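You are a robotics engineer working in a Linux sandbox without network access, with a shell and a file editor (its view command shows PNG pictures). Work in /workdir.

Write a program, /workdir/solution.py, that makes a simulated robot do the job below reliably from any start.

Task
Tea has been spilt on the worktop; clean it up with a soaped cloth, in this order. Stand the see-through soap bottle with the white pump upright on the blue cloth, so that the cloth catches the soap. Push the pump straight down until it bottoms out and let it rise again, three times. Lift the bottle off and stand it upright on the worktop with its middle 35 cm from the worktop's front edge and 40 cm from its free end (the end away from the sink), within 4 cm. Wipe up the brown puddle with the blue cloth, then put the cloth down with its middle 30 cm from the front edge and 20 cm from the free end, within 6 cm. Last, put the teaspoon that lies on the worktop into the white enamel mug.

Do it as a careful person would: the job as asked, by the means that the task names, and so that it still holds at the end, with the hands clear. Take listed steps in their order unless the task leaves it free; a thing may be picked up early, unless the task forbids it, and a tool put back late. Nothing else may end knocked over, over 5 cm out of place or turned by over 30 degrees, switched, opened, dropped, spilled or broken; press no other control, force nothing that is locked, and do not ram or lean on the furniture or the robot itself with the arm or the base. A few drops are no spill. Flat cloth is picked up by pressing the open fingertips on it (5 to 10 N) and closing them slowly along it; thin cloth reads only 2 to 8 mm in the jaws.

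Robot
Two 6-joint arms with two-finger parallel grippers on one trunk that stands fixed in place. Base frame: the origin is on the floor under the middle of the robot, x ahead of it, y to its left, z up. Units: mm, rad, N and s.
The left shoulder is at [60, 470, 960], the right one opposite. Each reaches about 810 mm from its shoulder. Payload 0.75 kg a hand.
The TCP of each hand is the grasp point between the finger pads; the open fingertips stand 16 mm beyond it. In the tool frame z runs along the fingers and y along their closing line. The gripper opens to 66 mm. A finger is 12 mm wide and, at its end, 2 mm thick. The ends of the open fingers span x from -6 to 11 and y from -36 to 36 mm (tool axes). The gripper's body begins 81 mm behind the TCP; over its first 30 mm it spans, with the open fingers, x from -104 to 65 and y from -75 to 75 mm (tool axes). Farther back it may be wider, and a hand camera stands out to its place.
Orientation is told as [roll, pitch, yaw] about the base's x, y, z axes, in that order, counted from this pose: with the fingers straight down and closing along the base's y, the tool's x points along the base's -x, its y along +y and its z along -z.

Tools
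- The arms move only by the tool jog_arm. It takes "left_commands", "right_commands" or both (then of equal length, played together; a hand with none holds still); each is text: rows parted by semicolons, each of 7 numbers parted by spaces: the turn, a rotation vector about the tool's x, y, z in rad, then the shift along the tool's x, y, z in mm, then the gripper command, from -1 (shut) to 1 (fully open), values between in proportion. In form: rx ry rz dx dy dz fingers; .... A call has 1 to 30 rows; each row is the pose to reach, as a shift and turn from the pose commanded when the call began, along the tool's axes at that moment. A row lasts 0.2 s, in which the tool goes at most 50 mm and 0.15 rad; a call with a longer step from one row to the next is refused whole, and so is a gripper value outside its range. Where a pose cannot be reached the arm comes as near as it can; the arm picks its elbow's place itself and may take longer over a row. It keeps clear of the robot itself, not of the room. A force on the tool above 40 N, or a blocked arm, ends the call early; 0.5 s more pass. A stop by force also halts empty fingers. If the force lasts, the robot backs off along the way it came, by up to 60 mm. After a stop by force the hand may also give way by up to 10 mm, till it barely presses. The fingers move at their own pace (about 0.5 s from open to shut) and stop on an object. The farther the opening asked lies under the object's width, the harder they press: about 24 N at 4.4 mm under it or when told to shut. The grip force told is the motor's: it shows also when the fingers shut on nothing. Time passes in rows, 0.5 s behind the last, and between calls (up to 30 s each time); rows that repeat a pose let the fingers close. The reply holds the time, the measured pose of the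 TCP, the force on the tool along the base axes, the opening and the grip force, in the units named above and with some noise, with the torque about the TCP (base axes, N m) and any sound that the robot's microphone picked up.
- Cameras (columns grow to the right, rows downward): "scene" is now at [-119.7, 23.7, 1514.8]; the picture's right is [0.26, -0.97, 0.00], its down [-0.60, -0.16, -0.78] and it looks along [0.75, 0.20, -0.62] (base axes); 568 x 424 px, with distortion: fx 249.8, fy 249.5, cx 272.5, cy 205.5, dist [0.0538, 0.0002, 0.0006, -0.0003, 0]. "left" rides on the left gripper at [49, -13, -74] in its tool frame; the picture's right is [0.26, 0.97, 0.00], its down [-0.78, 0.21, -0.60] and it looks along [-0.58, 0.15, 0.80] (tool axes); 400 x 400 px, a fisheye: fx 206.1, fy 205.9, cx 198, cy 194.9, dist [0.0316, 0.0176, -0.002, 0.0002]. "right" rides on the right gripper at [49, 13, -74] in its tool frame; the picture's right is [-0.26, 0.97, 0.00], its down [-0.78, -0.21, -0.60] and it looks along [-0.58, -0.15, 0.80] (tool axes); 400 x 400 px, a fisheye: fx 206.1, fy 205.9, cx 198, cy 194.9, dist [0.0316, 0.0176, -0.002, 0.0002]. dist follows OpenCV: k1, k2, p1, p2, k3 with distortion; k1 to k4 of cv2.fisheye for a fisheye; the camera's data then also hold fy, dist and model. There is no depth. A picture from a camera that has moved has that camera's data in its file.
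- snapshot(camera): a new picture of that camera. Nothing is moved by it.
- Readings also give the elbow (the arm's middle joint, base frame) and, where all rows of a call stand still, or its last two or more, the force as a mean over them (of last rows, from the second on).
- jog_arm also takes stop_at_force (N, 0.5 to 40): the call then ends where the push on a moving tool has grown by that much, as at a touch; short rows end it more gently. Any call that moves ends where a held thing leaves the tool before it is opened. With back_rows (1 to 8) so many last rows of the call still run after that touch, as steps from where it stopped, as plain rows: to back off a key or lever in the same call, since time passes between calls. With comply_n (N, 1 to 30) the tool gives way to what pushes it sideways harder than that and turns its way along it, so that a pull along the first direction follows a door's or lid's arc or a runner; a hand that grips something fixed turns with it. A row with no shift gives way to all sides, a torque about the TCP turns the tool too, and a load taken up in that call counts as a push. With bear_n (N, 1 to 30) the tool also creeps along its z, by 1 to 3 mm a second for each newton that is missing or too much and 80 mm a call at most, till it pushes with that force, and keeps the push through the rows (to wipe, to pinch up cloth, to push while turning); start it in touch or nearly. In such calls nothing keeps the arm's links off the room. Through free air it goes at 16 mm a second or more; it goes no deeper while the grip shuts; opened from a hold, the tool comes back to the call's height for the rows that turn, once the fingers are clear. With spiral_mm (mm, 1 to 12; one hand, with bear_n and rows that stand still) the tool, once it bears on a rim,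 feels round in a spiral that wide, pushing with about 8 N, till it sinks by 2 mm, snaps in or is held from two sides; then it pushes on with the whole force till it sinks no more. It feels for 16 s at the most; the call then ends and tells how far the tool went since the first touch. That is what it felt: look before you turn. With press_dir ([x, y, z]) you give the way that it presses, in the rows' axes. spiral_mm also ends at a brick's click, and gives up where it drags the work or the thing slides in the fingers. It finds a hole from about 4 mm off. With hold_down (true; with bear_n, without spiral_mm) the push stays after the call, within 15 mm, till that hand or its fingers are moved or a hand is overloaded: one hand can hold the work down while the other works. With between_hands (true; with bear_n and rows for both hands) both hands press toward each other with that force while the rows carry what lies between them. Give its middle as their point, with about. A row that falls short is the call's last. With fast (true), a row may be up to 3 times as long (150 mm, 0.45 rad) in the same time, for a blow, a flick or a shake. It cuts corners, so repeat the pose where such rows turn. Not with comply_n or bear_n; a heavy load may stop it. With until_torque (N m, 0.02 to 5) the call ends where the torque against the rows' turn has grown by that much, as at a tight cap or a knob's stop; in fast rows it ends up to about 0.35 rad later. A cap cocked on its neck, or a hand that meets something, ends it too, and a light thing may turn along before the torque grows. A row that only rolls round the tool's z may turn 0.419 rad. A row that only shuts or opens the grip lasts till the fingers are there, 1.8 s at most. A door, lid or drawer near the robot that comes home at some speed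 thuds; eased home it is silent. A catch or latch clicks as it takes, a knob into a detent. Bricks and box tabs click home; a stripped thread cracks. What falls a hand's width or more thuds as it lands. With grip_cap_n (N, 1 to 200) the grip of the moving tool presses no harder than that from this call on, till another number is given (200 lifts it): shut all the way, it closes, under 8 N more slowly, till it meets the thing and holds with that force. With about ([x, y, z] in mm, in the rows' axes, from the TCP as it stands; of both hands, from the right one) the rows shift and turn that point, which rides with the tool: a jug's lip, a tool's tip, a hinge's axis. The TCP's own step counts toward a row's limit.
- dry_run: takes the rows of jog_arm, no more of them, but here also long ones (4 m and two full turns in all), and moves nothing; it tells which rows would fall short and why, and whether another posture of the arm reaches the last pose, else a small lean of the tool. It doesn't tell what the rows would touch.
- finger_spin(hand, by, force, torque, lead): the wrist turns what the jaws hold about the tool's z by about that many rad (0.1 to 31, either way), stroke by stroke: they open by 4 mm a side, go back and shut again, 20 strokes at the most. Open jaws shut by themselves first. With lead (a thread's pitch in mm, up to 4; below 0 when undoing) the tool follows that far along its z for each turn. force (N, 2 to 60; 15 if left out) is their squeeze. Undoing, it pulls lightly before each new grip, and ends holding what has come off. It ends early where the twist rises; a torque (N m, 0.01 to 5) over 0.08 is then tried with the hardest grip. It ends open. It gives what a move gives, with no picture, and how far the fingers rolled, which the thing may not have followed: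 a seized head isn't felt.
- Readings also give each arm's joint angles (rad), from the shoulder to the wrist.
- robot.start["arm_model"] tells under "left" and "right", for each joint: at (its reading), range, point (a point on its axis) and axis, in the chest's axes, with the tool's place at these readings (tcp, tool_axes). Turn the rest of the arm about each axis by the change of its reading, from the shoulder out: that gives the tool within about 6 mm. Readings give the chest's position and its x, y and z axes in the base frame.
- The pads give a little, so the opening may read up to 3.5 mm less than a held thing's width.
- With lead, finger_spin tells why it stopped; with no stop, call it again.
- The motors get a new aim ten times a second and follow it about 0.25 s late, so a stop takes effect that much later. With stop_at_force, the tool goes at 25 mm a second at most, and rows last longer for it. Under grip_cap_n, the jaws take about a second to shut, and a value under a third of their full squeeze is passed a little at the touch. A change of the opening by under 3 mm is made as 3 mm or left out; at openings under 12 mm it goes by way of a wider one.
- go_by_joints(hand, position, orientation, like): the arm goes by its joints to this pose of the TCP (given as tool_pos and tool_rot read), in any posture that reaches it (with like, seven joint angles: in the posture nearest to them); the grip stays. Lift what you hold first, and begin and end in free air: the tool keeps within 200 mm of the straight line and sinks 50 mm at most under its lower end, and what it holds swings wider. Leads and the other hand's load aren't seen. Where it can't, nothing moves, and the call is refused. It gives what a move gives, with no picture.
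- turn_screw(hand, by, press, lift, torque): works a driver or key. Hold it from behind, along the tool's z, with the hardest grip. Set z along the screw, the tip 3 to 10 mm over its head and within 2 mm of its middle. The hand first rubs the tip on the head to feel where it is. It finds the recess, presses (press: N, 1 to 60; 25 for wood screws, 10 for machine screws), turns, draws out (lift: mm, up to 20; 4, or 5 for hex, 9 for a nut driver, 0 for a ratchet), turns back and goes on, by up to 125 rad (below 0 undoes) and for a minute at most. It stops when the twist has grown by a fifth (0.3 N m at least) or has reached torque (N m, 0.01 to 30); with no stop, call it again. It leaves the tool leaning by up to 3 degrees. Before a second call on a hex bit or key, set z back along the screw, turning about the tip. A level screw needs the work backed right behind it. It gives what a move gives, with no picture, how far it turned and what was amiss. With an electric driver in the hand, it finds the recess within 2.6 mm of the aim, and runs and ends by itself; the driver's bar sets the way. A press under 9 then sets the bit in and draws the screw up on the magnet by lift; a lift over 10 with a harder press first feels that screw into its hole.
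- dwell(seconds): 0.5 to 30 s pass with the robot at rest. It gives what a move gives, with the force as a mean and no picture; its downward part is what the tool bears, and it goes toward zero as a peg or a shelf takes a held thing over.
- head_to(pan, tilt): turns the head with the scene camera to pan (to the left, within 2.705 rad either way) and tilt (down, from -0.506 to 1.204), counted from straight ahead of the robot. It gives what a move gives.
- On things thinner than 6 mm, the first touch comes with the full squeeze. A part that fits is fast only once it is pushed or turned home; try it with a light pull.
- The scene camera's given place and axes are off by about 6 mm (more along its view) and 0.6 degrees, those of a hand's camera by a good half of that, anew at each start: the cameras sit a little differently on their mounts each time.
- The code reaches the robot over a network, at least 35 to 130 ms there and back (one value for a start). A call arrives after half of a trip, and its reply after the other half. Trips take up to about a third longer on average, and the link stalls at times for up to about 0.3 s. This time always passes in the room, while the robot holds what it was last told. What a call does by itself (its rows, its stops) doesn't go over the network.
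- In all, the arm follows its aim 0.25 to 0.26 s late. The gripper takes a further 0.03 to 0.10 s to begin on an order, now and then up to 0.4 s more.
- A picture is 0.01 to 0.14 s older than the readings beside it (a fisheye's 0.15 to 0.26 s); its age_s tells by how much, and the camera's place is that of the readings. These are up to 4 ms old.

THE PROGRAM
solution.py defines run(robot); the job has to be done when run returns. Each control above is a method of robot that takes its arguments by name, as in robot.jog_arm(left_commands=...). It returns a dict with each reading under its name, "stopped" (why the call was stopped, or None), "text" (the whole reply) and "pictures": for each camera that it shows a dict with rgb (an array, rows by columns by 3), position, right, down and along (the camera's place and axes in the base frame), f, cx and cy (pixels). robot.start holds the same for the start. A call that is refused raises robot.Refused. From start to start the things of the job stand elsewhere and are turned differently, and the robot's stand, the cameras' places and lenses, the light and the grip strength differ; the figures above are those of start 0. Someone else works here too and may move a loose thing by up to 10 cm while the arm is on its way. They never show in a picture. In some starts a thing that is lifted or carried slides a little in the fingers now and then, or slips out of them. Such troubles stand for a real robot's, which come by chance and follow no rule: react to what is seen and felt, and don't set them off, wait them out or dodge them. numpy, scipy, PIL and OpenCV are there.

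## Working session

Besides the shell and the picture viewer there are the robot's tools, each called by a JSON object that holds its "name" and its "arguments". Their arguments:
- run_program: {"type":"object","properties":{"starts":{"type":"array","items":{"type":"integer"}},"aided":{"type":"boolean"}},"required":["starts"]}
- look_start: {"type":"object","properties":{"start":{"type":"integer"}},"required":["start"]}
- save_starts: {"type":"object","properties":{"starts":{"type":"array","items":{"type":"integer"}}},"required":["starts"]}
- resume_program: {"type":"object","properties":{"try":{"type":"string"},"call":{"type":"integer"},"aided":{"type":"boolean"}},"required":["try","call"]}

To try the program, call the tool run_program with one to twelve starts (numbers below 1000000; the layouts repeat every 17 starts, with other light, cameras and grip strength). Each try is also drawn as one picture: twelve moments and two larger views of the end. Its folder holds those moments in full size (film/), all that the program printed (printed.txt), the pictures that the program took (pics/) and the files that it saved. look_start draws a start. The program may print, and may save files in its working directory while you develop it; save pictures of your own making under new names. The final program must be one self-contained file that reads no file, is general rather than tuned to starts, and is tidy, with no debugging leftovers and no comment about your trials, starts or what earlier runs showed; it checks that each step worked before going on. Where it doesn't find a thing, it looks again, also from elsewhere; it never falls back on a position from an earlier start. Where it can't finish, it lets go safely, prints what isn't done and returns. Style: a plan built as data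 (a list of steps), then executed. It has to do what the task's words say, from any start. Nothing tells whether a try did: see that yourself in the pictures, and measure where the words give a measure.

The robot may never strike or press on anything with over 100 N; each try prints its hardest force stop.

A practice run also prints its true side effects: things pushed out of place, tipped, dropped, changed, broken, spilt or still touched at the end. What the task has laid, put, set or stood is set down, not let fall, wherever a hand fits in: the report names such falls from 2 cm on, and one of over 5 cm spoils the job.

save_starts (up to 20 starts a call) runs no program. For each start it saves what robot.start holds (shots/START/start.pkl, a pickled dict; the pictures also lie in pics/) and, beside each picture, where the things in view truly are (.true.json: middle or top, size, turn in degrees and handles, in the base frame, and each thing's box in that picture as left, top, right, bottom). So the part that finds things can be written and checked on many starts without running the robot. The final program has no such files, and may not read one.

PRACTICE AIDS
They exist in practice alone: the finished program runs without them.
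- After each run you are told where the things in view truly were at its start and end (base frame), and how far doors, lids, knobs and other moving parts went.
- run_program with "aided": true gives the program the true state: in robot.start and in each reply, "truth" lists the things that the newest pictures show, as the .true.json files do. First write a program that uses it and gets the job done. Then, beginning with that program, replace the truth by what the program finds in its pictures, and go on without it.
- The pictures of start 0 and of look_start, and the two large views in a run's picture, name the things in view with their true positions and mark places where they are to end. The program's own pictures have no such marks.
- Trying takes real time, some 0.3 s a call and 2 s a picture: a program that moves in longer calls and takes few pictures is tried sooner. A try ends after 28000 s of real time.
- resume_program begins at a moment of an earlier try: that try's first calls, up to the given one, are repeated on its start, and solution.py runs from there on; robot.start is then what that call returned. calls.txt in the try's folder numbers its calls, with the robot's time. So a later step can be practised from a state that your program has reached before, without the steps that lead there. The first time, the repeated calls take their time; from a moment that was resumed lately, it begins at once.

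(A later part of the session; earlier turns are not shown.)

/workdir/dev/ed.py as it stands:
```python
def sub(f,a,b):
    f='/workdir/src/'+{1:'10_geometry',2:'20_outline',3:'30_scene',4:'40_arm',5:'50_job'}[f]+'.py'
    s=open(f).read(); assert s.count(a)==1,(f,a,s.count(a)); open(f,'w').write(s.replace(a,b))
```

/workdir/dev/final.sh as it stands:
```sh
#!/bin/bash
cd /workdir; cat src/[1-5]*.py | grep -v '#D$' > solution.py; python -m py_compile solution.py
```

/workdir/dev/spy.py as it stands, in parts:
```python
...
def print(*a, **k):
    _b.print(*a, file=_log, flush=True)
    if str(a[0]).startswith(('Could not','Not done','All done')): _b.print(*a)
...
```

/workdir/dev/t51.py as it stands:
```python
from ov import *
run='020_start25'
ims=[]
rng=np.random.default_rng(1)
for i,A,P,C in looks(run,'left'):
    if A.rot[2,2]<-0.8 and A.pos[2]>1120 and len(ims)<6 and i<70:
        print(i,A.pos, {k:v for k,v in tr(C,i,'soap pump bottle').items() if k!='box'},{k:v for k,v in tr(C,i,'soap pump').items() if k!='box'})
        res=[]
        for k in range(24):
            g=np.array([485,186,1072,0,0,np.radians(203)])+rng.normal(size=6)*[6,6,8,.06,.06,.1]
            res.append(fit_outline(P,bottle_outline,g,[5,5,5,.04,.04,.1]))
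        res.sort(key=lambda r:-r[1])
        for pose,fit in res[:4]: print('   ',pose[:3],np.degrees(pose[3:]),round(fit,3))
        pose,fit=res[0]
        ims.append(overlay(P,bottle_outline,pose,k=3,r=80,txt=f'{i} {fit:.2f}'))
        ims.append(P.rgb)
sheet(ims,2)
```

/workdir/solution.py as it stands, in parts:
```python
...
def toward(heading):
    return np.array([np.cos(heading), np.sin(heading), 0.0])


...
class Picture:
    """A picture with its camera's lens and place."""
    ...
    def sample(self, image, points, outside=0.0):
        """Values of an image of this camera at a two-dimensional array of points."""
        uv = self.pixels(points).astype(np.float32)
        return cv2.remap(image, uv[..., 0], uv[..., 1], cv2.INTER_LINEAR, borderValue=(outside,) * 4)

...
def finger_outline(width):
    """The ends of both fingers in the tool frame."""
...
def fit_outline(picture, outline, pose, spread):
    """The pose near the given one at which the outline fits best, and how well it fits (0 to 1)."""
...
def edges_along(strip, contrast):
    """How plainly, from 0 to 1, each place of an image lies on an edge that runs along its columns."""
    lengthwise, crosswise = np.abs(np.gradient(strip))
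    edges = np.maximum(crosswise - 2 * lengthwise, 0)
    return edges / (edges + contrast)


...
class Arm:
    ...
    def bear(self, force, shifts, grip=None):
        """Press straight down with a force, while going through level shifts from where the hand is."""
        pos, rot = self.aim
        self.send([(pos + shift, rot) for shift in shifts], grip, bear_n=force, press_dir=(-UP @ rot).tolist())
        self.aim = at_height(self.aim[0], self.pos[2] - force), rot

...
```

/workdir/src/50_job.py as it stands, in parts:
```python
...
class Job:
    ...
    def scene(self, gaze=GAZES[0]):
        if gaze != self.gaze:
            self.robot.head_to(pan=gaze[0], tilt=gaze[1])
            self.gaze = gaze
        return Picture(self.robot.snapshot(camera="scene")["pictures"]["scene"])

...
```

```bash
cd /workdir; sed -n '429p;646p;963p' solution.py; cat runs/02*/log.txt | grep "^camera" | awk '{print $NF}' | sort -n | head -3; cd dev; python - <<'E'
from ed import sub
sub(3,'''        edges = edges_along(picture.sample(image, rim + along * toward(heading) + across * toward(heading + np.pi / 2)), 0.02)
        return ndimage.maximum_filter1d(edges, 3).mean(0).max()
''','''        strip = picture.sample(image, rim + along * toward(heading) + across * toward(heading + np.pi / 2))
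        return ndimage.maximum_filter1d(edges_along(strip, 0.02), 3).mean(0).max()
''')
sub(4,'''            fingers = [tuple(part @ self.rot.T for part in piece[:3]) + piece[3:] for piece in finger_outline(self.width)]
            pose, fit = fit_outline(Picture(data), lambda eye: fingers, np.r_[self.pos, 0, 0, 0], [4, 4, 4, 0, 0, 0])
            self.camera_error = (pose[:3] - self.pos) @ self.rot
            print('camera', self.camera_error, round(fit, 2))  #D
''','''            fingers = [(*(part @ self.rot.T for part in parts), shade) for *parts, shade in finger_outline(self.width)]
            pose, _ = fit_outline(Picture(data), lambda eye: fingers, np.r_[self.pos, 0, 0, 0], [4, 4, 4, 0, 0, 0])
            self.camera_error = (pose[:3] - self.pos) @ self.rot
            print('camera', self.camera_error, round(_, 2))  #D
''')
sub(4,'''        self.wrench = np.r_[reply[f"{self.hand}_wrist_force"], reply[f"{self.hand}_wrist_torque"]]
''','')
sub(5,'''        arm.bear(7, np.vstack([np.linspace(*leg)[1:] for leg in ((here, near, 4), (near, far, 10), (far, near, 10))]) - here)
''','''        legs = (here, near, 4), (near, far, 10), (far, near, 10)
        arm.bear(7, np.vstack([np.linspace(*leg)[1:] for leg in legs]) - here)
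''')
E
./final.sh; cd ..; awk 'length>120{print FILENAME": "FNR": "length}' solution.py; cd dev; python t51.py | head -3
```

```text
        edges = edges_along(picture.sample(image, rim + along * toward(heading) + across * toward(heading + np.pi / 2)), 0.02)
            fingers = [tuple(part @ self.rot.T for part in piece[:3]) + piece[3:] for piece in finger_outline(self.width)]
        arm.bear(7, np.vstack([np.linspace(*leg)[1:] for leg in ((here, near, 4), (near, far, 10), (far, near, 10))]) - here)
0.44
0.45
0.45
camera [ 2.7 -2.6 -2.8] 0.62
45 [ 489.8  182.6 1188.6] {'name': 'soap pump bottle', 'centre': [482.0, 191.0, 995.0], 'size': [72.0, 71.0, 162.0], 'yaw': 110.0, 'tilt': 0, 'foot_top_z': [914.0, 1076.0]} {'name': 'soap pump', 'centre': [474.0, 188.0, 1108.0], 'handles': [[482.0, 191.0, 1118.0]], 'moves': 'slides', 'axis': [0.0, 0.0, -1.0], 'now': -0.0, 'shut_open': [0.0, 13.0]}
    [ 487.1  185.9 1062.8] [ -1.1   0.2 198.5] 0.229
```

{"name": "run_program", "arguments": {"starts": [204,205,206,207,208,209,210,211,212,213,214,215], "aided": false}}

```text
start 204: the program ran to its end; ended at 316 s after 160 calls; force stops 0; side effects: none; picture: runs/022_start204/film.png
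truly, at the start (base frame, mm): soap pump bottle middle [450.0, 20.0, 991.0], turned 90.0 degrees; microfibre cloth middle [446.0, 241.0, 913.0], its own corners [[589.0, 115.0, 913.0], [575.0, 374.0, 913.0], [312.0, 363.0, 913.0], [327.0, 104.0, 914.0]], 100% lying open; soap pump middle [441.0, 20.0, 1104.0], slid to -0.0 (shut 0.0, open 13.0); left sink unit worktop top [588.0, 93.0, 910.0], turned -90.0 degrees; teaspoon middle [398.0, -171.0, 917.0], turned 123.0 degrees; enamel mug middle [631.0, -70.0, 950.0], turned 7.0 degrees
truly, at the end (base frame, mm): soap pump bottle middle [641.0, 72.0, 991.0], turned 112.0 degrees; microfibre cloth middle [578.0, 255.0, 923.0], its own corners [[598.0, 106.0, 946.0], [611.0, 320.0, 912.0], [477.0, 343.0, 913.0], [497.0, 236.0, 915.0]], 42% lying open; soap pump middle [633.0, 69.0, 1104.0], slid to -0.0 (shut 0.0, open 13.0); left sink unit worktop top [588.0, 93.0, 910.0], turned -90.0 degrees; teaspoon middle [626.0, -54.0, 969.0], turned -100.0 degrees; enamel mug middle [631.0, -70.0, 950.0], turned 7.0 degrees
truly, parts that move: soap pump slides from 0 (shut) to 13 (open) mm: -0 at the start, -0 to 13 on the way, -0 at the end; glass cleaner trigger turns from 0 (shut) to 20 (open) degrees: -0 at the start, -0 to -0 on the way, -0 at the end; sink unit cupboard door turns from 0 (shut) to 94 (open) degrees: 0 at the start, 0 to 0 on the way, 0 at the end; tap spout turns from 0 (shut) to 60 (open) degrees: 0 at the start, 0 to 0 on the way, 0 at the end
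All done.

start 205: the program ran to its end; ended at 352 s after 175 calls; force stops 0; side effects: none; picture: runs/022_start205/film.png
truly, at the start (base frame, mm): soap pump bottle middle [450.0, 20.0, 991.0], turned 90.0 degrees; microfibre cloth middle [446.0, 241.0, 913.0], its own corners [[589.0, 115.0, 913.0], [575.0, 374.0, 913.0], [312.0, 363.0, 913.0], [327.0, 104.0, 914.0]], 100% lying open; soap pump middle [441.0, 20.0, 1104.0], slid to -0.0 (shut 0.0, open 13.0); left sink unit worktop top [588.0, 93.0, 910.0], turned -90.0 degrees; teaspoon middle [450.0, -59.0, 917.0], turned 176.0 degrees; enamel mug middle [549.0, -190.0, 950.0], turned 130.0 degrees
truly, at the end (base frame, mm): soap pump bottle middle [637.0, 58.0, 991.0], turned 116.0 degrees; microfibre cloth middle [583.0, 255.0, 926.0], its own corners [[592.0, 144.0, 913.0], [562.0, 346.0, 913.0], [511.0, 353.0, 913.0], [513.0, 174.0, 914.0]], 36% lying open; soap pump middle [629.0, 54.0, 1104.0], slid to -0.0 (shut 0.0, open 13.0); left sink unit worktop top [588.0, 93.0, 910.0], turned -90.0 degrees; teaspoon middle [568.0, -187.0, 967.0], turned -129.0 degrees; enamel mug middle [549.0, -190.0, 950.0], turned 130.0 degrees
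truly, parts that move: soap pump slides from 0 (shut) to 13 (open) mm: -0 at the start, -0 to 13 on the way, -0 at the end; glass cleaner trigger turns from 0 (shut) to 20 (open) degrees: -0 at the start, -0 to -0 on the way, -0 at the end; sink unit cupboard door turns from 0 (shut) to 94 (open) degrees: 0 at the start, 0 to 0 on the way, 0 at the end; tap spout turns from 0 (shut) to 60 (open) degrees: 0 at the start, 0 to 0 on the way, 0 at the end
Could not put the spoon into the mug: the spoon is not in view
All done.

start 206: the program ran to its end; ended at 331 s after 174 calls; force stops 0; side effects: none; picture: runs/022_start206/film.png
truly, at the start (base frame, mm): soap pump bottle middle [450.0, 20.0, 991.0], turned 90.0 degrees; microfibre cloth middle [446.0, 241.0, 913.0], its own corners [[589.0, 115.0, 913.0], [575.0, 374.0, 913.0], [312.0, 363.0, 913.0], [327.0, 104.0, 914.0]], 100% lying open; soap pump middle [441.0, 20.0, 1104.0], slid to -0.0 (shut 0.0, open 13.0); left sink unit worktop top [588.0, 93.0, 910.0], turned -90.0 degrees; teaspoon middle [347.0, -149.0, 917.0], turned 4.0 degrees; enamel mug middle [549.0, -175.0, 950.0], turned -106.0 degrees
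truly, at the end (base frame, mm): soap pump bottle middle [634.0, 67.0, 991.0], turned 113.0 degrees; microfibre cloth middle [581.0, 246.0, 926.0], its own corners [[620.0, 135.0, 913.0], [623.0, 296.0, 912.0], [501.0, 355.0, 913.0], [506.0, 174.0, 917.0]], 38% lying open; soap pump middle [626.0, 63.0, 1104.0], slid to -0.0 (shut 0.0, open 13.0); left sink unit worktop top [588.0, 93.0, 910.0], turned -90.0 degrees; teaspoon middle [570.0, -156.0, 968.0], turned -180.0 degrees; enamel mug middle [549.0, -175.0, 950.0], turned -106.0 degrees
truly, parts that move: soap pump slides from 0 (shut) to 13 (open) mm: -0 at the start, -0 to 13 on the way, -0 at the end; glass cleaner trigger turns from 0 (shut) to 20 (open) degrees: -0 at the start, -0 to -0 on the way, -0 at the end; sink unit cupboard door turns from 0 (shut) to 94 (open) degrees: 0 at the start, 0 to 0 on the way, 0 at the end; tap spout turns from 0 (shut) to 60 (open) degrees: 0 at the start, 0 to 0 on the way, 0 at the end
Could not put the spoon into the mug: the spoon is not in view
All done.

start 207: the program ran to its end; ended at 301 s after 160 calls; force stops 0; side effects: none; picture: runs/022_start207/film.png
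truly, at the start (base frame, mm): soap pump bottle middle [450.0, 120.0, 991.0], turned 90.0 degrees; microfibre cloth middle [446.0, 341.0, 913.0], its own corners [[589.0, 215.0, 913.0], [575.0, 474.0, 913.0], [312.0, 463.0, 913.0], [327.0, 204.0, 914.0]], 100% lying open; soap pump middle [441.0, 120.0, 1104.0], slid to -0.0 (shut 0.0, open 13.0); left sink unit worktop top [588.0, 193.0, 910.0], turned -90.0 degrees; teaspoon middle [387.0, -5.0, 917.0], turned -18.0 degrees; enamel mug middle [560.0, -33.0, 950.0], turned 133.0 degrees; soap pump collar middle [450.0, 120.0, 997.0], turned 90.0 degrees; tap spout middle [750.0, -480.0, 1182.0], turned to 0.0 degrees (shut 0.0, open 60.0)
truly, at the end (base frame, mm): soap pump bottle middle [624.0, 172.0, 991.0], turned 125.0 degrees; microfibre cloth middle [573.0, 370.0, 925.0], its own corners [[526.0, 264.0, 913.0], [582.0, 462.0, 913.0], [477.0, 426.0, 914.0], [494.0, 296.0, 918.0]], 37% lying open; soap pump middle [617.0, 167.0, 1104.0], slid to -0.0 (shut 0.0, open 13.0); left sink unit worktop top [588.0, 193.0, 910.0], turned -90.0 degrees; teaspoon middle [581.0, -25.0, 970.0], turned -115.0 degrees; enamel mug middle [560.0, -33.0, 950.0], turned 133.0 degrees; tap spout middle [750.0, -480.0, 1182.0], turned to 0.0 degrees (shut 0.0, open 60.0)
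truly, parts that move: soap pump slides from 0 (shut) to 13 (open) mm: -0 at the start, -0 to 13 on the way, -0 at the end; tap spout turns from 0 (shut) to 60 (open) degrees: 0 at the start, 0 to 0 on the way, 0 at the end; glass cleaner trigger turns from 0 (shut) to 20 (open) degrees: -0 at the start, -0 to -0 on the way, -0 at the end; sink unit cupboard door turns from 0 (shut) to 94 (open) degrees: 0 at the start, 0 to 0 on the way, 0 at the end
All done.

start 208: the program ran to its end; ended at 372 s after 186 calls; force stops 0; side effects: none; picture: runs/022_start208/film.png
truly, at the start (base frame, mm): soap pump bottle middle [450.0, 20.0, 991.0], turned 90.0 degrees; microfibre cloth middle [446.0, 241.0, 913.0], its own corners [[589.0, 115.0, 913.0], [575.0, 374.0, 913.0], [312.0, 363.0, 913.0], [327.0, 104.0, 914.0]], 100% lying open; soap pump middle [441.0, 20.0, 1104.0], slid to -0.0 (shut 0.0, open 13.0); left sink unit worktop top [588.0, 93.0, 910.0], turned -90.0 degrees; teaspoon middle [357.0, -6.0, 917.0], turned -78.0 degrees; enamel mug middle [532.0, -116.0, 950.0], turned 108.0 degrees
truly, at the end (base frame, mm): soap pump bottle middle [635.0, 69.0, 991.0], turned 116.0 degrees; microfibre cloth middle [588.0, 262.0, 924.0], its own corners [[638.0, 142.0, 922.0], [598.0, 341.0, 912.0], [497.0, 358.0, 913.0], [518.0, 174.0, 916.0]], 40% lying open; soap pump middle [627.0, 65.0, 1104.0], slid to -0.0 (shut 0.0, open 13.0); left sink unit worktop top [588.0, 93.0, 910.0], turned -90.0 degrees; teaspoon middle [551.0, -111.0, 971.0], turned -129.0 degrees; enamel mug middle [533.0, -116.0, 950.0], turned 108.0 degrees
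truly, parts that move: soap pump slides from 0 (shut) to 13 (open) mm: -0 at the start, -0 to 13 on the way, -0 at the end; glass cleaner trigger turns from 0 (shut) to 20 (open) degrees: -0 at the start, -0 to -0 on the way, -0 at the end; sink unit cupboard door turns from 0 (shut) to 94 (open) degrees: 0 at the start, 0 to 0 on the way, 0 at the end
All done.

start 209: the program ran to its end; ended at 325 s after 166 calls; force stops 0; side effects: none; picture: runs/022_start209/film.png
truly, at the start (base frame, mm): soap pump bottle middle [450.0, 20.0, 991.0], turned 90.0 degrees; microfibre cloth middle [446.0, 241.0, 913.0], its own corners [[589.0, 115.0, 913.0], [575.0, 374.0, 913.0], [312.0, 363.0, 913.0], [327.0, 104.0, 914.0]], 100% lying open; soap pump middle [441.0, 20.0, 1104.0], slid to -0.0 (shut 0.0, open 13.0); left sink unit worktop top [588.0, 93.0, 910.0], turned -90.0 degrees; teaspoon middle [320.0, -161.0, 917.0], turned 59.0 degrees; enamel mug middle [559.0, -152.0, 950.0], turned 162.0 degrees
truly, at the end (base frame, mm): soap pump bottle middle [621.0, 71.0, 991.0], turned 115.0 degrees; microfibre cloth middle [577.0, 253.0, 925.0], its own corners [[554.0, 125.0, 913.0], [616.0, 300.0, 913.0], [521.0, 369.0, 913.0], [480.0, 207.0, 917.0]], 39% lying open; soap pump middle [612.0, 67.0, 1104.0], slid to -0.0 (shut 0.0, open 13.0); left sink unit worktop top [588.0, 93.0, 910.0], turned -90.0 degrees; teaspoon middle [589.0, -147.0, 968.0], turned -137.0 degrees; enamel mug middle [559.0, -152.0, 950.0], turned 162.0 degrees
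truly, parts that move: soap pump slides from 0 (shut) to 13 (open) mm: -0 at the start, -0 to 13 on the way, -0 at the end; glass cleaner trigger turns from 0 (shut) to 20 (open) degrees: -0 at the start, -0 to -0 on the way, -0 at the end; sink unit cupboard door turns from 0 (shut) to 94 (open) degrees: 0 at the start, 0 to 0 on the way, 0 at the end
All done.

start 210: the program ran to its end; ended at 319 s after 160 calls; force stops 0; side effects: none; picture: runs/022_start210/film.png
truly, at the start (base frame, mm): soap pump bottle middle [450.0, 20.0, 991.0], turned 90.0 degrees; microfibre cloth middle [446.0, 241.0, 913.0], its own corners [[589.0, 115.0, 913.0], [575.0, 374.0, 913.0], [312.0, 363.0, 913.0], [327.0, 104.0, 914.0]], 100% lying open; soap pump middle [441.0, 20.0, 1104.0], slid to -0.0 (shut 0.0, open 13.0); left sink unit worktop top [588.0, 93.0, 910.0], turned -90.0 degrees; teaspoon middle [355.0, -175.0, 917.0], turned 94.0 degrees; enamel mug middle [549.0, -107.0, 950.0], turned -164.0 degrees
truly, at the end (base frame, mm): soap pump bottle middle [627.0, 71.0, 991.0], turned 115.0 degrees; microfibre cloth middle [581.0, 261.0, 925.0], its own corners [[609.0, 153.0, 913.0], [589.0, 340.0, 912.0], [510.0, 368.0, 913.0], [496.0, 188.0, 917.0]], 38% lying open; soap pump middle [619.0, 67.0, 1104.0], slid to -0.0 (shut 0.0, open 13.0); left sink unit worktop top [588.0, 93.0, 910.0], turned -90.0 degrees; teaspoon middle [571.0, -84.0, 970.0], turned -120.0 degrees; enamel mug middle [549.0, -107.0, 950.0], turned -164.0 degrees
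truly, parts that move: soap pump slides from 0 (shut) to 13 (open) mm: -0 at the start, -0 to 13 on the way, -0 at the end; glass cleaner trigger turns from 0 (shut) to 20 (open) degrees: -0 at the start, -0 to -0 on the way, -0 at the end; sink unit cupboard door turns from 0 (shut) to 94 (open) degrees: 0 at the start, 0 to 0 on the way, 0 at the end
All done.

start 211: the program ran to its end; ended at 387 s after 200 calls; force stops 0; side effects: none; picture: runs/022_start211/film.png
truly, at the start (base frame, mm): soap pump bottle middle [450.0, 70.0, 991.0], turned 90.0 degrees; microfibre cloth middle [446.0, 291.0, 913.0], its own corners [[589.0, 165.0, 913.0], [575.0, 424.0, 913.0], [312.0, 413.0, 913.0], [327.0, 154.0, 914.0]], 100% lying open; soap pump middle [441.0, 70.0, 1104.0], slid to -0.0 (shut 0.0, open 13.0); left sink unit worktop top [588.0, 143.0, 910.0], turned -90.0 degrees; teaspoon middle [392.0, -94.0, 917.0], turned -102.0 degrees; enamel mug middle [543.0, -72.0, 950.0], turned 39.0 degrees; soap pump collar middle [450.0, 70.0, 997.0], turned 90.0 degrees
truly, at the end (base frame, mm): soap pump bottle middle [629.0, 118.0, 991.0], turned 113.0 degrees; microfibre cloth middle [581.0, 316.0, 923.0], its own corners [[544.0, 207.0, 913.0], [580.0, 430.0, 913.0], [503.0, 417.0, 913.0], [523.0, 199.0, 914.0]], 41% lying open; soap pump middle [621.0, 114.0, 1104.0], slid to -0.0 (shut 0.0, open 13.0); left sink unit worktop top [588.0, 143.0, 910.0], turned -90.0 degrees; teaspoon middle [540.0, -64.0, 969.0], turned -123.0 degrees; enamel mug middle [543.0, -72.0, 950.0], turned 39.0 degrees
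truly, parts that move: soap pump slides from 0 (shut) to 13 (open) mm: -0 at the start, -0 to 13 on the way, -0 at the end; glass cleaner trigger turns from 0 (shut) to 20 (open) degrees: -0 at the start, -0 to -0 on the way, -0 at the end; sink unit cupboard door turns from 0 (shut) to 94 (open) degrees: 0 at the start, 0 to 0 on the way, 0 at the end
Could not put the spoon into the mug: the spoon is not in view
All done.

start 212: the program ran to its end; ended at 304 s after 159 calls; force stops 0; side effects: none; picture: runs/022_start212/film.png
truly, at the start (base frame, mm): soap pump bottle middle [450.0, -30.0, 991.0], turned 90.0 degrees; microfibre cloth middle [446.0, 191.0, 913.0], its own corners [[589.0, 65.0, 913.0], [575.0, 324.0, 913.0], [312.0, 313.0, 913.0], [327.0, 54.0, 914.0]], 100% lying open; soap pump middle [441.0, -30.0, 1104.0], slid to -0.0 (shut 0.0, open 13.0); left sink unit worktop top [588.0, 43.0, 910.0], turned -90.0 degrees; teaspoon middle [397.0, -262.0, 917.0], turned 77.0 degrees; enamel mug middle [595.0, -111.0, 950.0], turned 162.0 degrees
truly, at the end (base frame, mm): soap pump bottle middle [626.0, 24.0, 991.0], turned 104.0 degrees; microfibre cloth middle [582.0, 219.0, 921.0], its own corners [[556.0, 67.0, 914.0], [587.0, 321.0, 913.0], [487.0, 310.0, 913.0], [512.0, 135.0, 915.0]], 45% lying open; soap pump middle [617.0, 21.0, 1104.0], slid to -0.0 (shut 0.0, open 13.0); left sink unit worktop top [588.0, 43.0, 910.0], turned -90.0 degrees; teaspoon middle [613.0, -98.0, 967.0], turned -135.0 degrees; enamel mug middle [595.0, -111.0, 950.0], turned 162.0 degrees
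truly, parts that move: soap pump slides from 0 (shut) to 13 (open) mm: -0 at the start, -0 to 13 on the way, -0 at the end; glass cleaner trigger turns from 0 (shut) to 20 (open) degrees: -0 at the start, -0 to -0 on the way, -0 at the end; sink unit cupboard door turns from 0 (shut) to 94 (open) degrees: 0 at the start, 0 to 0 on the way, 0 at the end
All done.

start 213: the program ran to its end; ended at 303 s after 161 calls; force stops 0; side effects: none; picture: runs/022_start213/film.png
truly, at the start (base frame, mm): soap pump bottle middle [450.0, 20.0, 991.0], turned 90.0 degrees; microfibre cloth middle [446.0, 241.0, 913.0], its own corners [[589.0, 115.0, 913.0], [575.0, 374.0, 913.0], [312.0, 363.0, 913.0], [327.0, 104.0, 914.0]], 100% lying open; soap pump middle [441.0, 20.0, 1104.0], slid to -0.0 (shut 0.0, open 13.0); left sink unit worktop top [588.0, 93.0, 910.0], turned -90.0 degrees; teaspoon middle [333.0, -97.0, 917.0], turned -87.0 degrees; enamel mug middle [552.0, -159.0, 950.0], turned 178.0 degrees
truly, at the end (base frame, mm): soap pump bottle middle [627.0, 71.0, 991.0], turned 112.0 degrees; microfibre cloth middle [581.0, 262.0, 922.0], its own corners [[579.0, 112.0, 913.0], [587.0, 366.0, 913.0], [517.0, 393.0, 913.0], [491.0, 182.0, 915.0]], 45% lying open; soap pump middle [619.0, 67.0, 1104.0], slid to -0.0 (shut 0.0, open 13.0); left sink unit worktop top [588.0, 93.0, 910.0], turned -90.0 degrees; teaspoon middle [578.0, -142.0, 970.0], turned -125.0 degrees; enamel mug middle [552.0, -159.0, 950.0], turned 178.0 degrees
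truly, parts that move: soap pump slides from 0 (shut) to 13 (open) mm: -0 at the start, -0 to 13 on the way, -0 at the end; glass cleaner trigger turns from 0 (shut) to 20 (open) degrees: -0 at the start, -0 to -0 on the way, -0 at the end; sink unit cupboard door turns from 0 (shut) to 94 (open) degrees: 0 at the start, 0 to 0 on the way, 0 at the end
All done.

start 214: the program ran to its end; ended at 309 s after 161 calls; force stops 0; side effects: none; picture: runs/022_start214/film.png
truly, at the start (base frame, mm): soap pump bottle middle [450.0, 20.0, 991.0], turned 90.0 degrees; microfibre cloth middle [446.0, 241.0, 913.0], its own corners [[589.0, 115.0, 913.0], [575.0, 374.0, 913.0], [312.0, 363.0, 913.0], [327.0, 104.0, 914.0]], 100% lying open; soap pump middle [441.0, 20.0, 1104.0], slid to -0.0 (shut 0.0, open 13.0); left sink unit worktop top [588.0, 93.0, 910.0], turned -90.0 degrees; teaspoon middle [377.0, -199.0, 917.0], turned -54.0 degrees; enamel mug middle [538.0, -123.0, 950.0], turned -173.0 degrees
truly, at the end (base frame, mm): soap pump bottle middle [623.0, 66.0, 991.0], turned 112.0 degrees; microfibre cloth middle [572.0, 250.0, 924.0], its own corners [[554.0, 131.0, 913.0], [589.0, 353.0, 913.0], [482.0, 342.0, 913.0], [506.0, 156.0, 915.0]], 38% lying open; soap pump middle [614.0, 63.0, 1104.0], slid to -0.0 (shut 0.0, open 13.0); left sink unit worktop top [588.0, 93.0, 910.0], turned -90.0 degrees; teaspoon middle [568.0, -108.0, 969.0], turned -131.0 degrees; enamel mug middle [538.0, -123.0, 950.0], turned -173.0 degrees
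truly, parts that move: soap pump slides from 0 (shut) to 13 (open) mm: -0 at the start, -0 to 13 on the way, -0 at the end; glass cleaner trigger turns from 0 (shut) to 20 (open) degrees: -0 at the start, -0 to -0 on the way, -0 at the end; sink unit cupboard door turns from 0 (shut) to 94 (open) degrees: 0 at the start, 0 to 0 on the way, 0 at the end
All done.

start 215: the program ran to its end; ended at 315 s after 160 calls; force stops 0; side effects: none; picture: runs/022_start215/film.png
truly, at the start (base frame, mm): soap pump bottle middle [450.0, 20.0, 991.0], turned 90.0 degrees; microfibre cloth middle [446.0, 241.0, 913.0], its own corners [[589.0, 115.0, 913.0], [575.0, 374.0, 913.0], [312.0, 363.0, 913.0], [327.0, 104.0, 914.0]], 100% lying open; soap pump middle [441.0, 20.0, 1104.0], slid to -0.0 (shut 0.0, open 13.0); left sink unit worktop top [588.0, 93.0, 910.0], turned -90.0 degrees; teaspoon middle [371.0, -186.0, 917.0], turned -33.0 degrees; enamel mug middle [644.0, -46.0, 950.0], turned -5.0 degrees
truly, at the end (base frame, mm): soap pump bottle middle [606.0, 70.0, 991.0], turned 107.0 degrees; microfibre cloth middle [559.0, 257.0, 923.0], its own corners [[638.0, 137.0, 913.0], [622.0, 346.0, 913.0], [451.0, 334.0, 913.0], [463.0, 197.0, 916.0]], 45% lying open; soap pump middle [598.0, 67.0, 1104.0], slid to -0.0 (shut 0.0, open 13.0); left sink unit worktop top [588.0, 93.0, 910.0], turned -90.0 degrees; teaspoon middle [641.0, -27.0, 970.0], turned -128.0 degrees; enamel mug middle [644.0, -46.0, 950.0], turned -5.0 degrees
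truly, parts that move: soap pump slides from 0 (shut) to 13 (open) mm: -0 at the start, -0 to 13 on the way, -0 at the end; glass cleaner trigger turns from 0 (shut) to 20 (open) degrees: -0 at the start, -0 to -0 on the way, -0 at the end; sink unit cupboard door turns from 0 (shut) to 94 (open) degrees: 0 at the start, 0 to 0 on the way, 0 at the end
All done.
```

```bash
cd /workdir; ls runs/022_start205 runs/022_start205/film; ls runs/022_start205/pics | tail -32 | tr '\n' ' '; tail -60 runs/022_start205/calls.txt | cut -c1-130 | head -30; cat > dev/ends.py <<'E'
import sys,glob,cv2,numpy as np
ims=[]
for r in sys.argv[1:]:
    fs=sorted(glob.glob(f'/workdir/runs/{r}/pics/*scene.png'))
    im=cv2.imread(fs[-1])[70:290,110:400]
    im=cv2.resize(im,None,fx=1.5,fy=1.5,interpolation=cv2.INTER_CUBIC)
    im=np.clip(im*(150/np.percentile(im,90)),0,255).astype(np.uint8)
    cv2.putText(im,r,(4,16),0,.55,(0,255,255),1,cv2.LINE_AA); ims.append(im)
while len(ims)%3: ims.append(ims[0]*0)
cv2.imwrite('/workdir/dev/ends.png',np.vstack([np.hstack(ims[i:i+3]) for i in range(0,len(ims),3)]))
E
python dev/ends.py $(cd runs; ls -d 022_*)
```

```text
runs/022_start205:
calls.txt
film
film.png
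pics
printed.txt
solution.py

runs/022_start205/film:
00_0s.png
01_2s.png
02_50s.png
03_71s.png
04_108s.png
05_143s.png
06_196s.png
07_256s.png
08_285s.png
09_286s.png
10_351s.png
11_352s.png
162_scene.json 162_scene.png 163_scene.json 163_scene.png 167_right.json 167_right.png 169_right.json 169_right.png 174_scene.json 174_scene.png 175_scene.json 175_scene.png 176_scene.json 176_scene.png 179_right.json 179_right.png 182_right.json 182_right.png 188_right.json 188_right.png 193_right.json 193_right.png 195_right.json 195_right.png 196_scene.json 196_scene.png 204_right.json 204_right.png 208_scene.json 208_scene.png 209_scene.json 209_scene.png 116 217.5 s jog_arm
117 220.8 s jog_arm
118 222.1 s jog_arm
119 223.9 s jog_arm
120 228.7 s jog_arm
121 233.4 s jog_arm
122 238.2 s jog_arm
123 239.9 s jog_arm
124 243.3 s jog_arm
125 243.3 s snapshot
126 246.8 s jog_arm
127 248.1 s jog_arm
128 250.5 s jog_arm
129 252.5 s jog_arm
130 255.4 s jog_arm
131 255.5 s snapshot
132 255.6 s snapshot
133 256.0 s snapshot
134 256.3 s snapshot
135 266.5 s jog_arm
136 269.9 s jog_arm
137 269.9 s snapshot
138 273.4 s jog_arm
139 273.4 s snapshot
140 275.8 s jog_arm
141 282.3 s jog_arm
142 285.3 s jog_arm
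143 285.3 s snapshot
144 285.8 s snapshot
145 286.1 s snapshot
```

View /workdir/dev/ends.png

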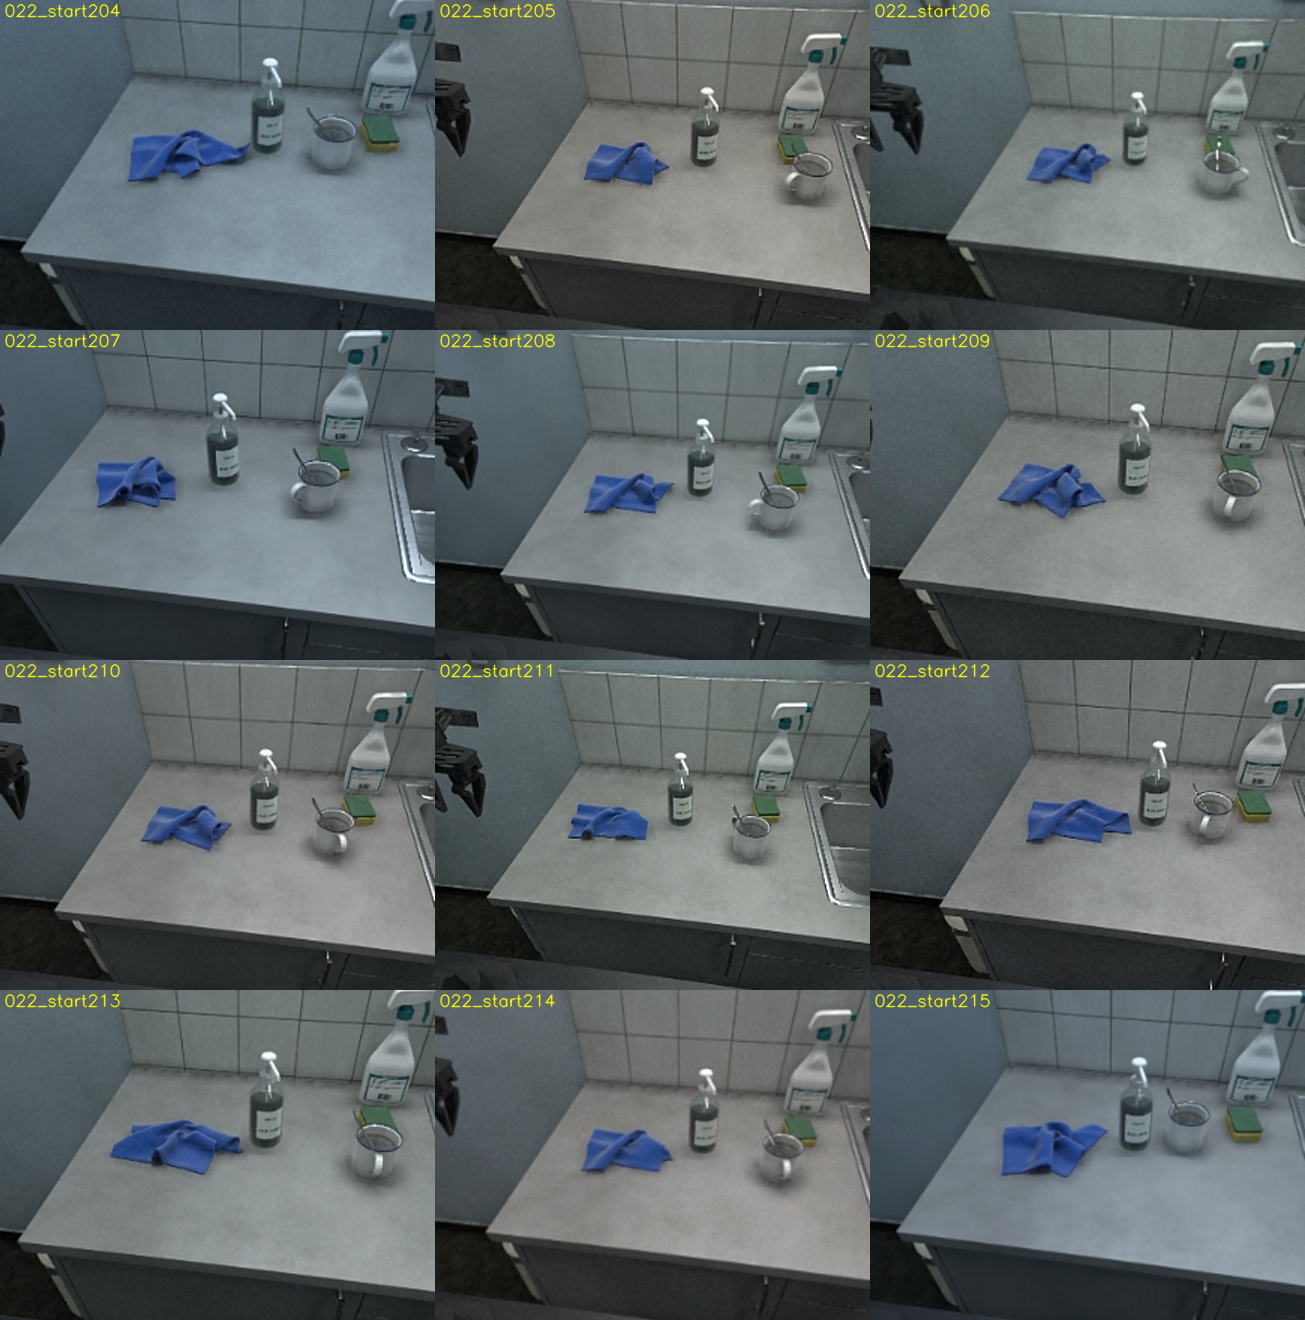

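```bash
cd /workdir; cat > dev/wiped.py <<'E'
import sys,glob,cv2,numpy as np,os
ims=[]
def crop(f,t):
    im=cv2.imread(f)[90:250,130:310]
    im=cv2.resize(im,None,fx=1.2,fy=1.2,interpolation=cv2.INTER_CUBIC)
    im=np.clip(im*(150/np.percentile(im,90)),0,255).astype(np.uint8)
    cv2.putText(im,t,(4,14),0,.45,(0,255,255),1,cv2.LINE_AA); return im
for r in sys.argv[1:]:
    fs=sorted(glob.glob(f'/workdir/runs/{r}/pics/*.png'))
    k=max(i for i,f in enumerate(fs) if f.endswith('left.png') and i>3)
    a=[f for f in fs[:k] if f.endswith('scene.png')][-1]; b=[f for f in fs[k:] if f.endswith('scene.png')][0]
    ims.append(np.hstack([crop(a,r[4:]+' before'),crop(b,'after')]))
while len(ims)%3: ims.append(ims[0]*0)
cv2.imwrite('/workdir/dev/ends.png',np.vstack([np.hstack(ims[i:i+3]) for i in range(0,len(ims),3)]))
E
python dev/wiped.py $(cd runs; ls -d 022_*); for s in 205 206 211; do ls runs/022_start$s/pics | grep png | tail -24 | sed 's/.png//' | tr '\n' ' '; echo; done
```

```text
128_left 133_scene 134_scene 135_scene 137_left 154_scene 160_scene 161_scene 162_scene 163_scene 167_right 169_right 174_scene 175_scene 176_scene 179_right 182_right 188_right 193_right 195_right 196_scene 204_right 208_scene 209_scene 
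127_left 132_scene 133_scene 134_scene 136_left 153_scene 159_scene 160_scene 161_scene 162_scene 164_right 166_right 170_scene 171_scene 172_scene 174_right 176_right 185_right 189_right 192_right 193_scene 200_right 205_scene 206_scene 
154_scene 155_scene 156_scene 157_scene 159_right 161_right 165_scene 166_scene 167_scene 169_right 171_right 180_right 199_scene 200_scene 201_scene 203_right 205_right 214_right 218_right 221_right 222_scene 229_right 233_scene 234_scene 
```

View /workdir/dev/ends.png

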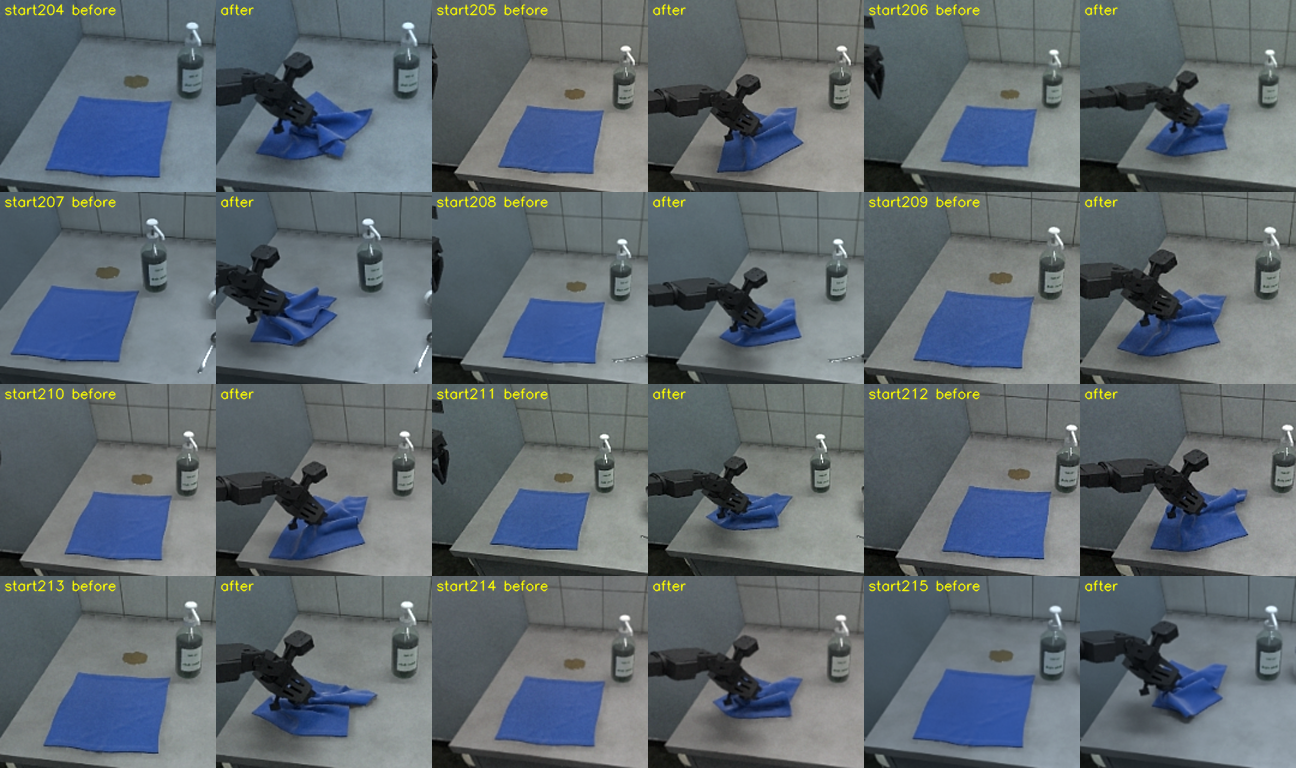

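```bash
cd /workdir; python - <<'E'
import cv2,numpy as np
rows=[]
for s,ids in ((205,('163_scene','167_right','169_right','176_scene')),(206,('162_scene','164_right','166_right','172_scene')),(211,('157_scene','159_right','161_right','167_scene'))):
    ims=[]
    for n in ids:
        im=cv2.imread(f'runs/022_start{s}/pics/{n}.png')
        if 'scene' in n: im=im[120:300,250:430]
        im=cv2.resize(im,(320,320),interpolation=cv2.INTER_CUBIC)
        im=np.clip(im*(170/np.percentile(im,90)),0,255).astype(np.uint8)
        cv2.putText(im,f'{s} {n}',(4,14),0,.45,(0,255,255),1,cv2.LINE_AA); ims.append(im)
    rows.append(np.hstack(ims))
cv2.imwrite('dev/ends.png',np.vstack(rows))
E
```

```text
(no output)
```

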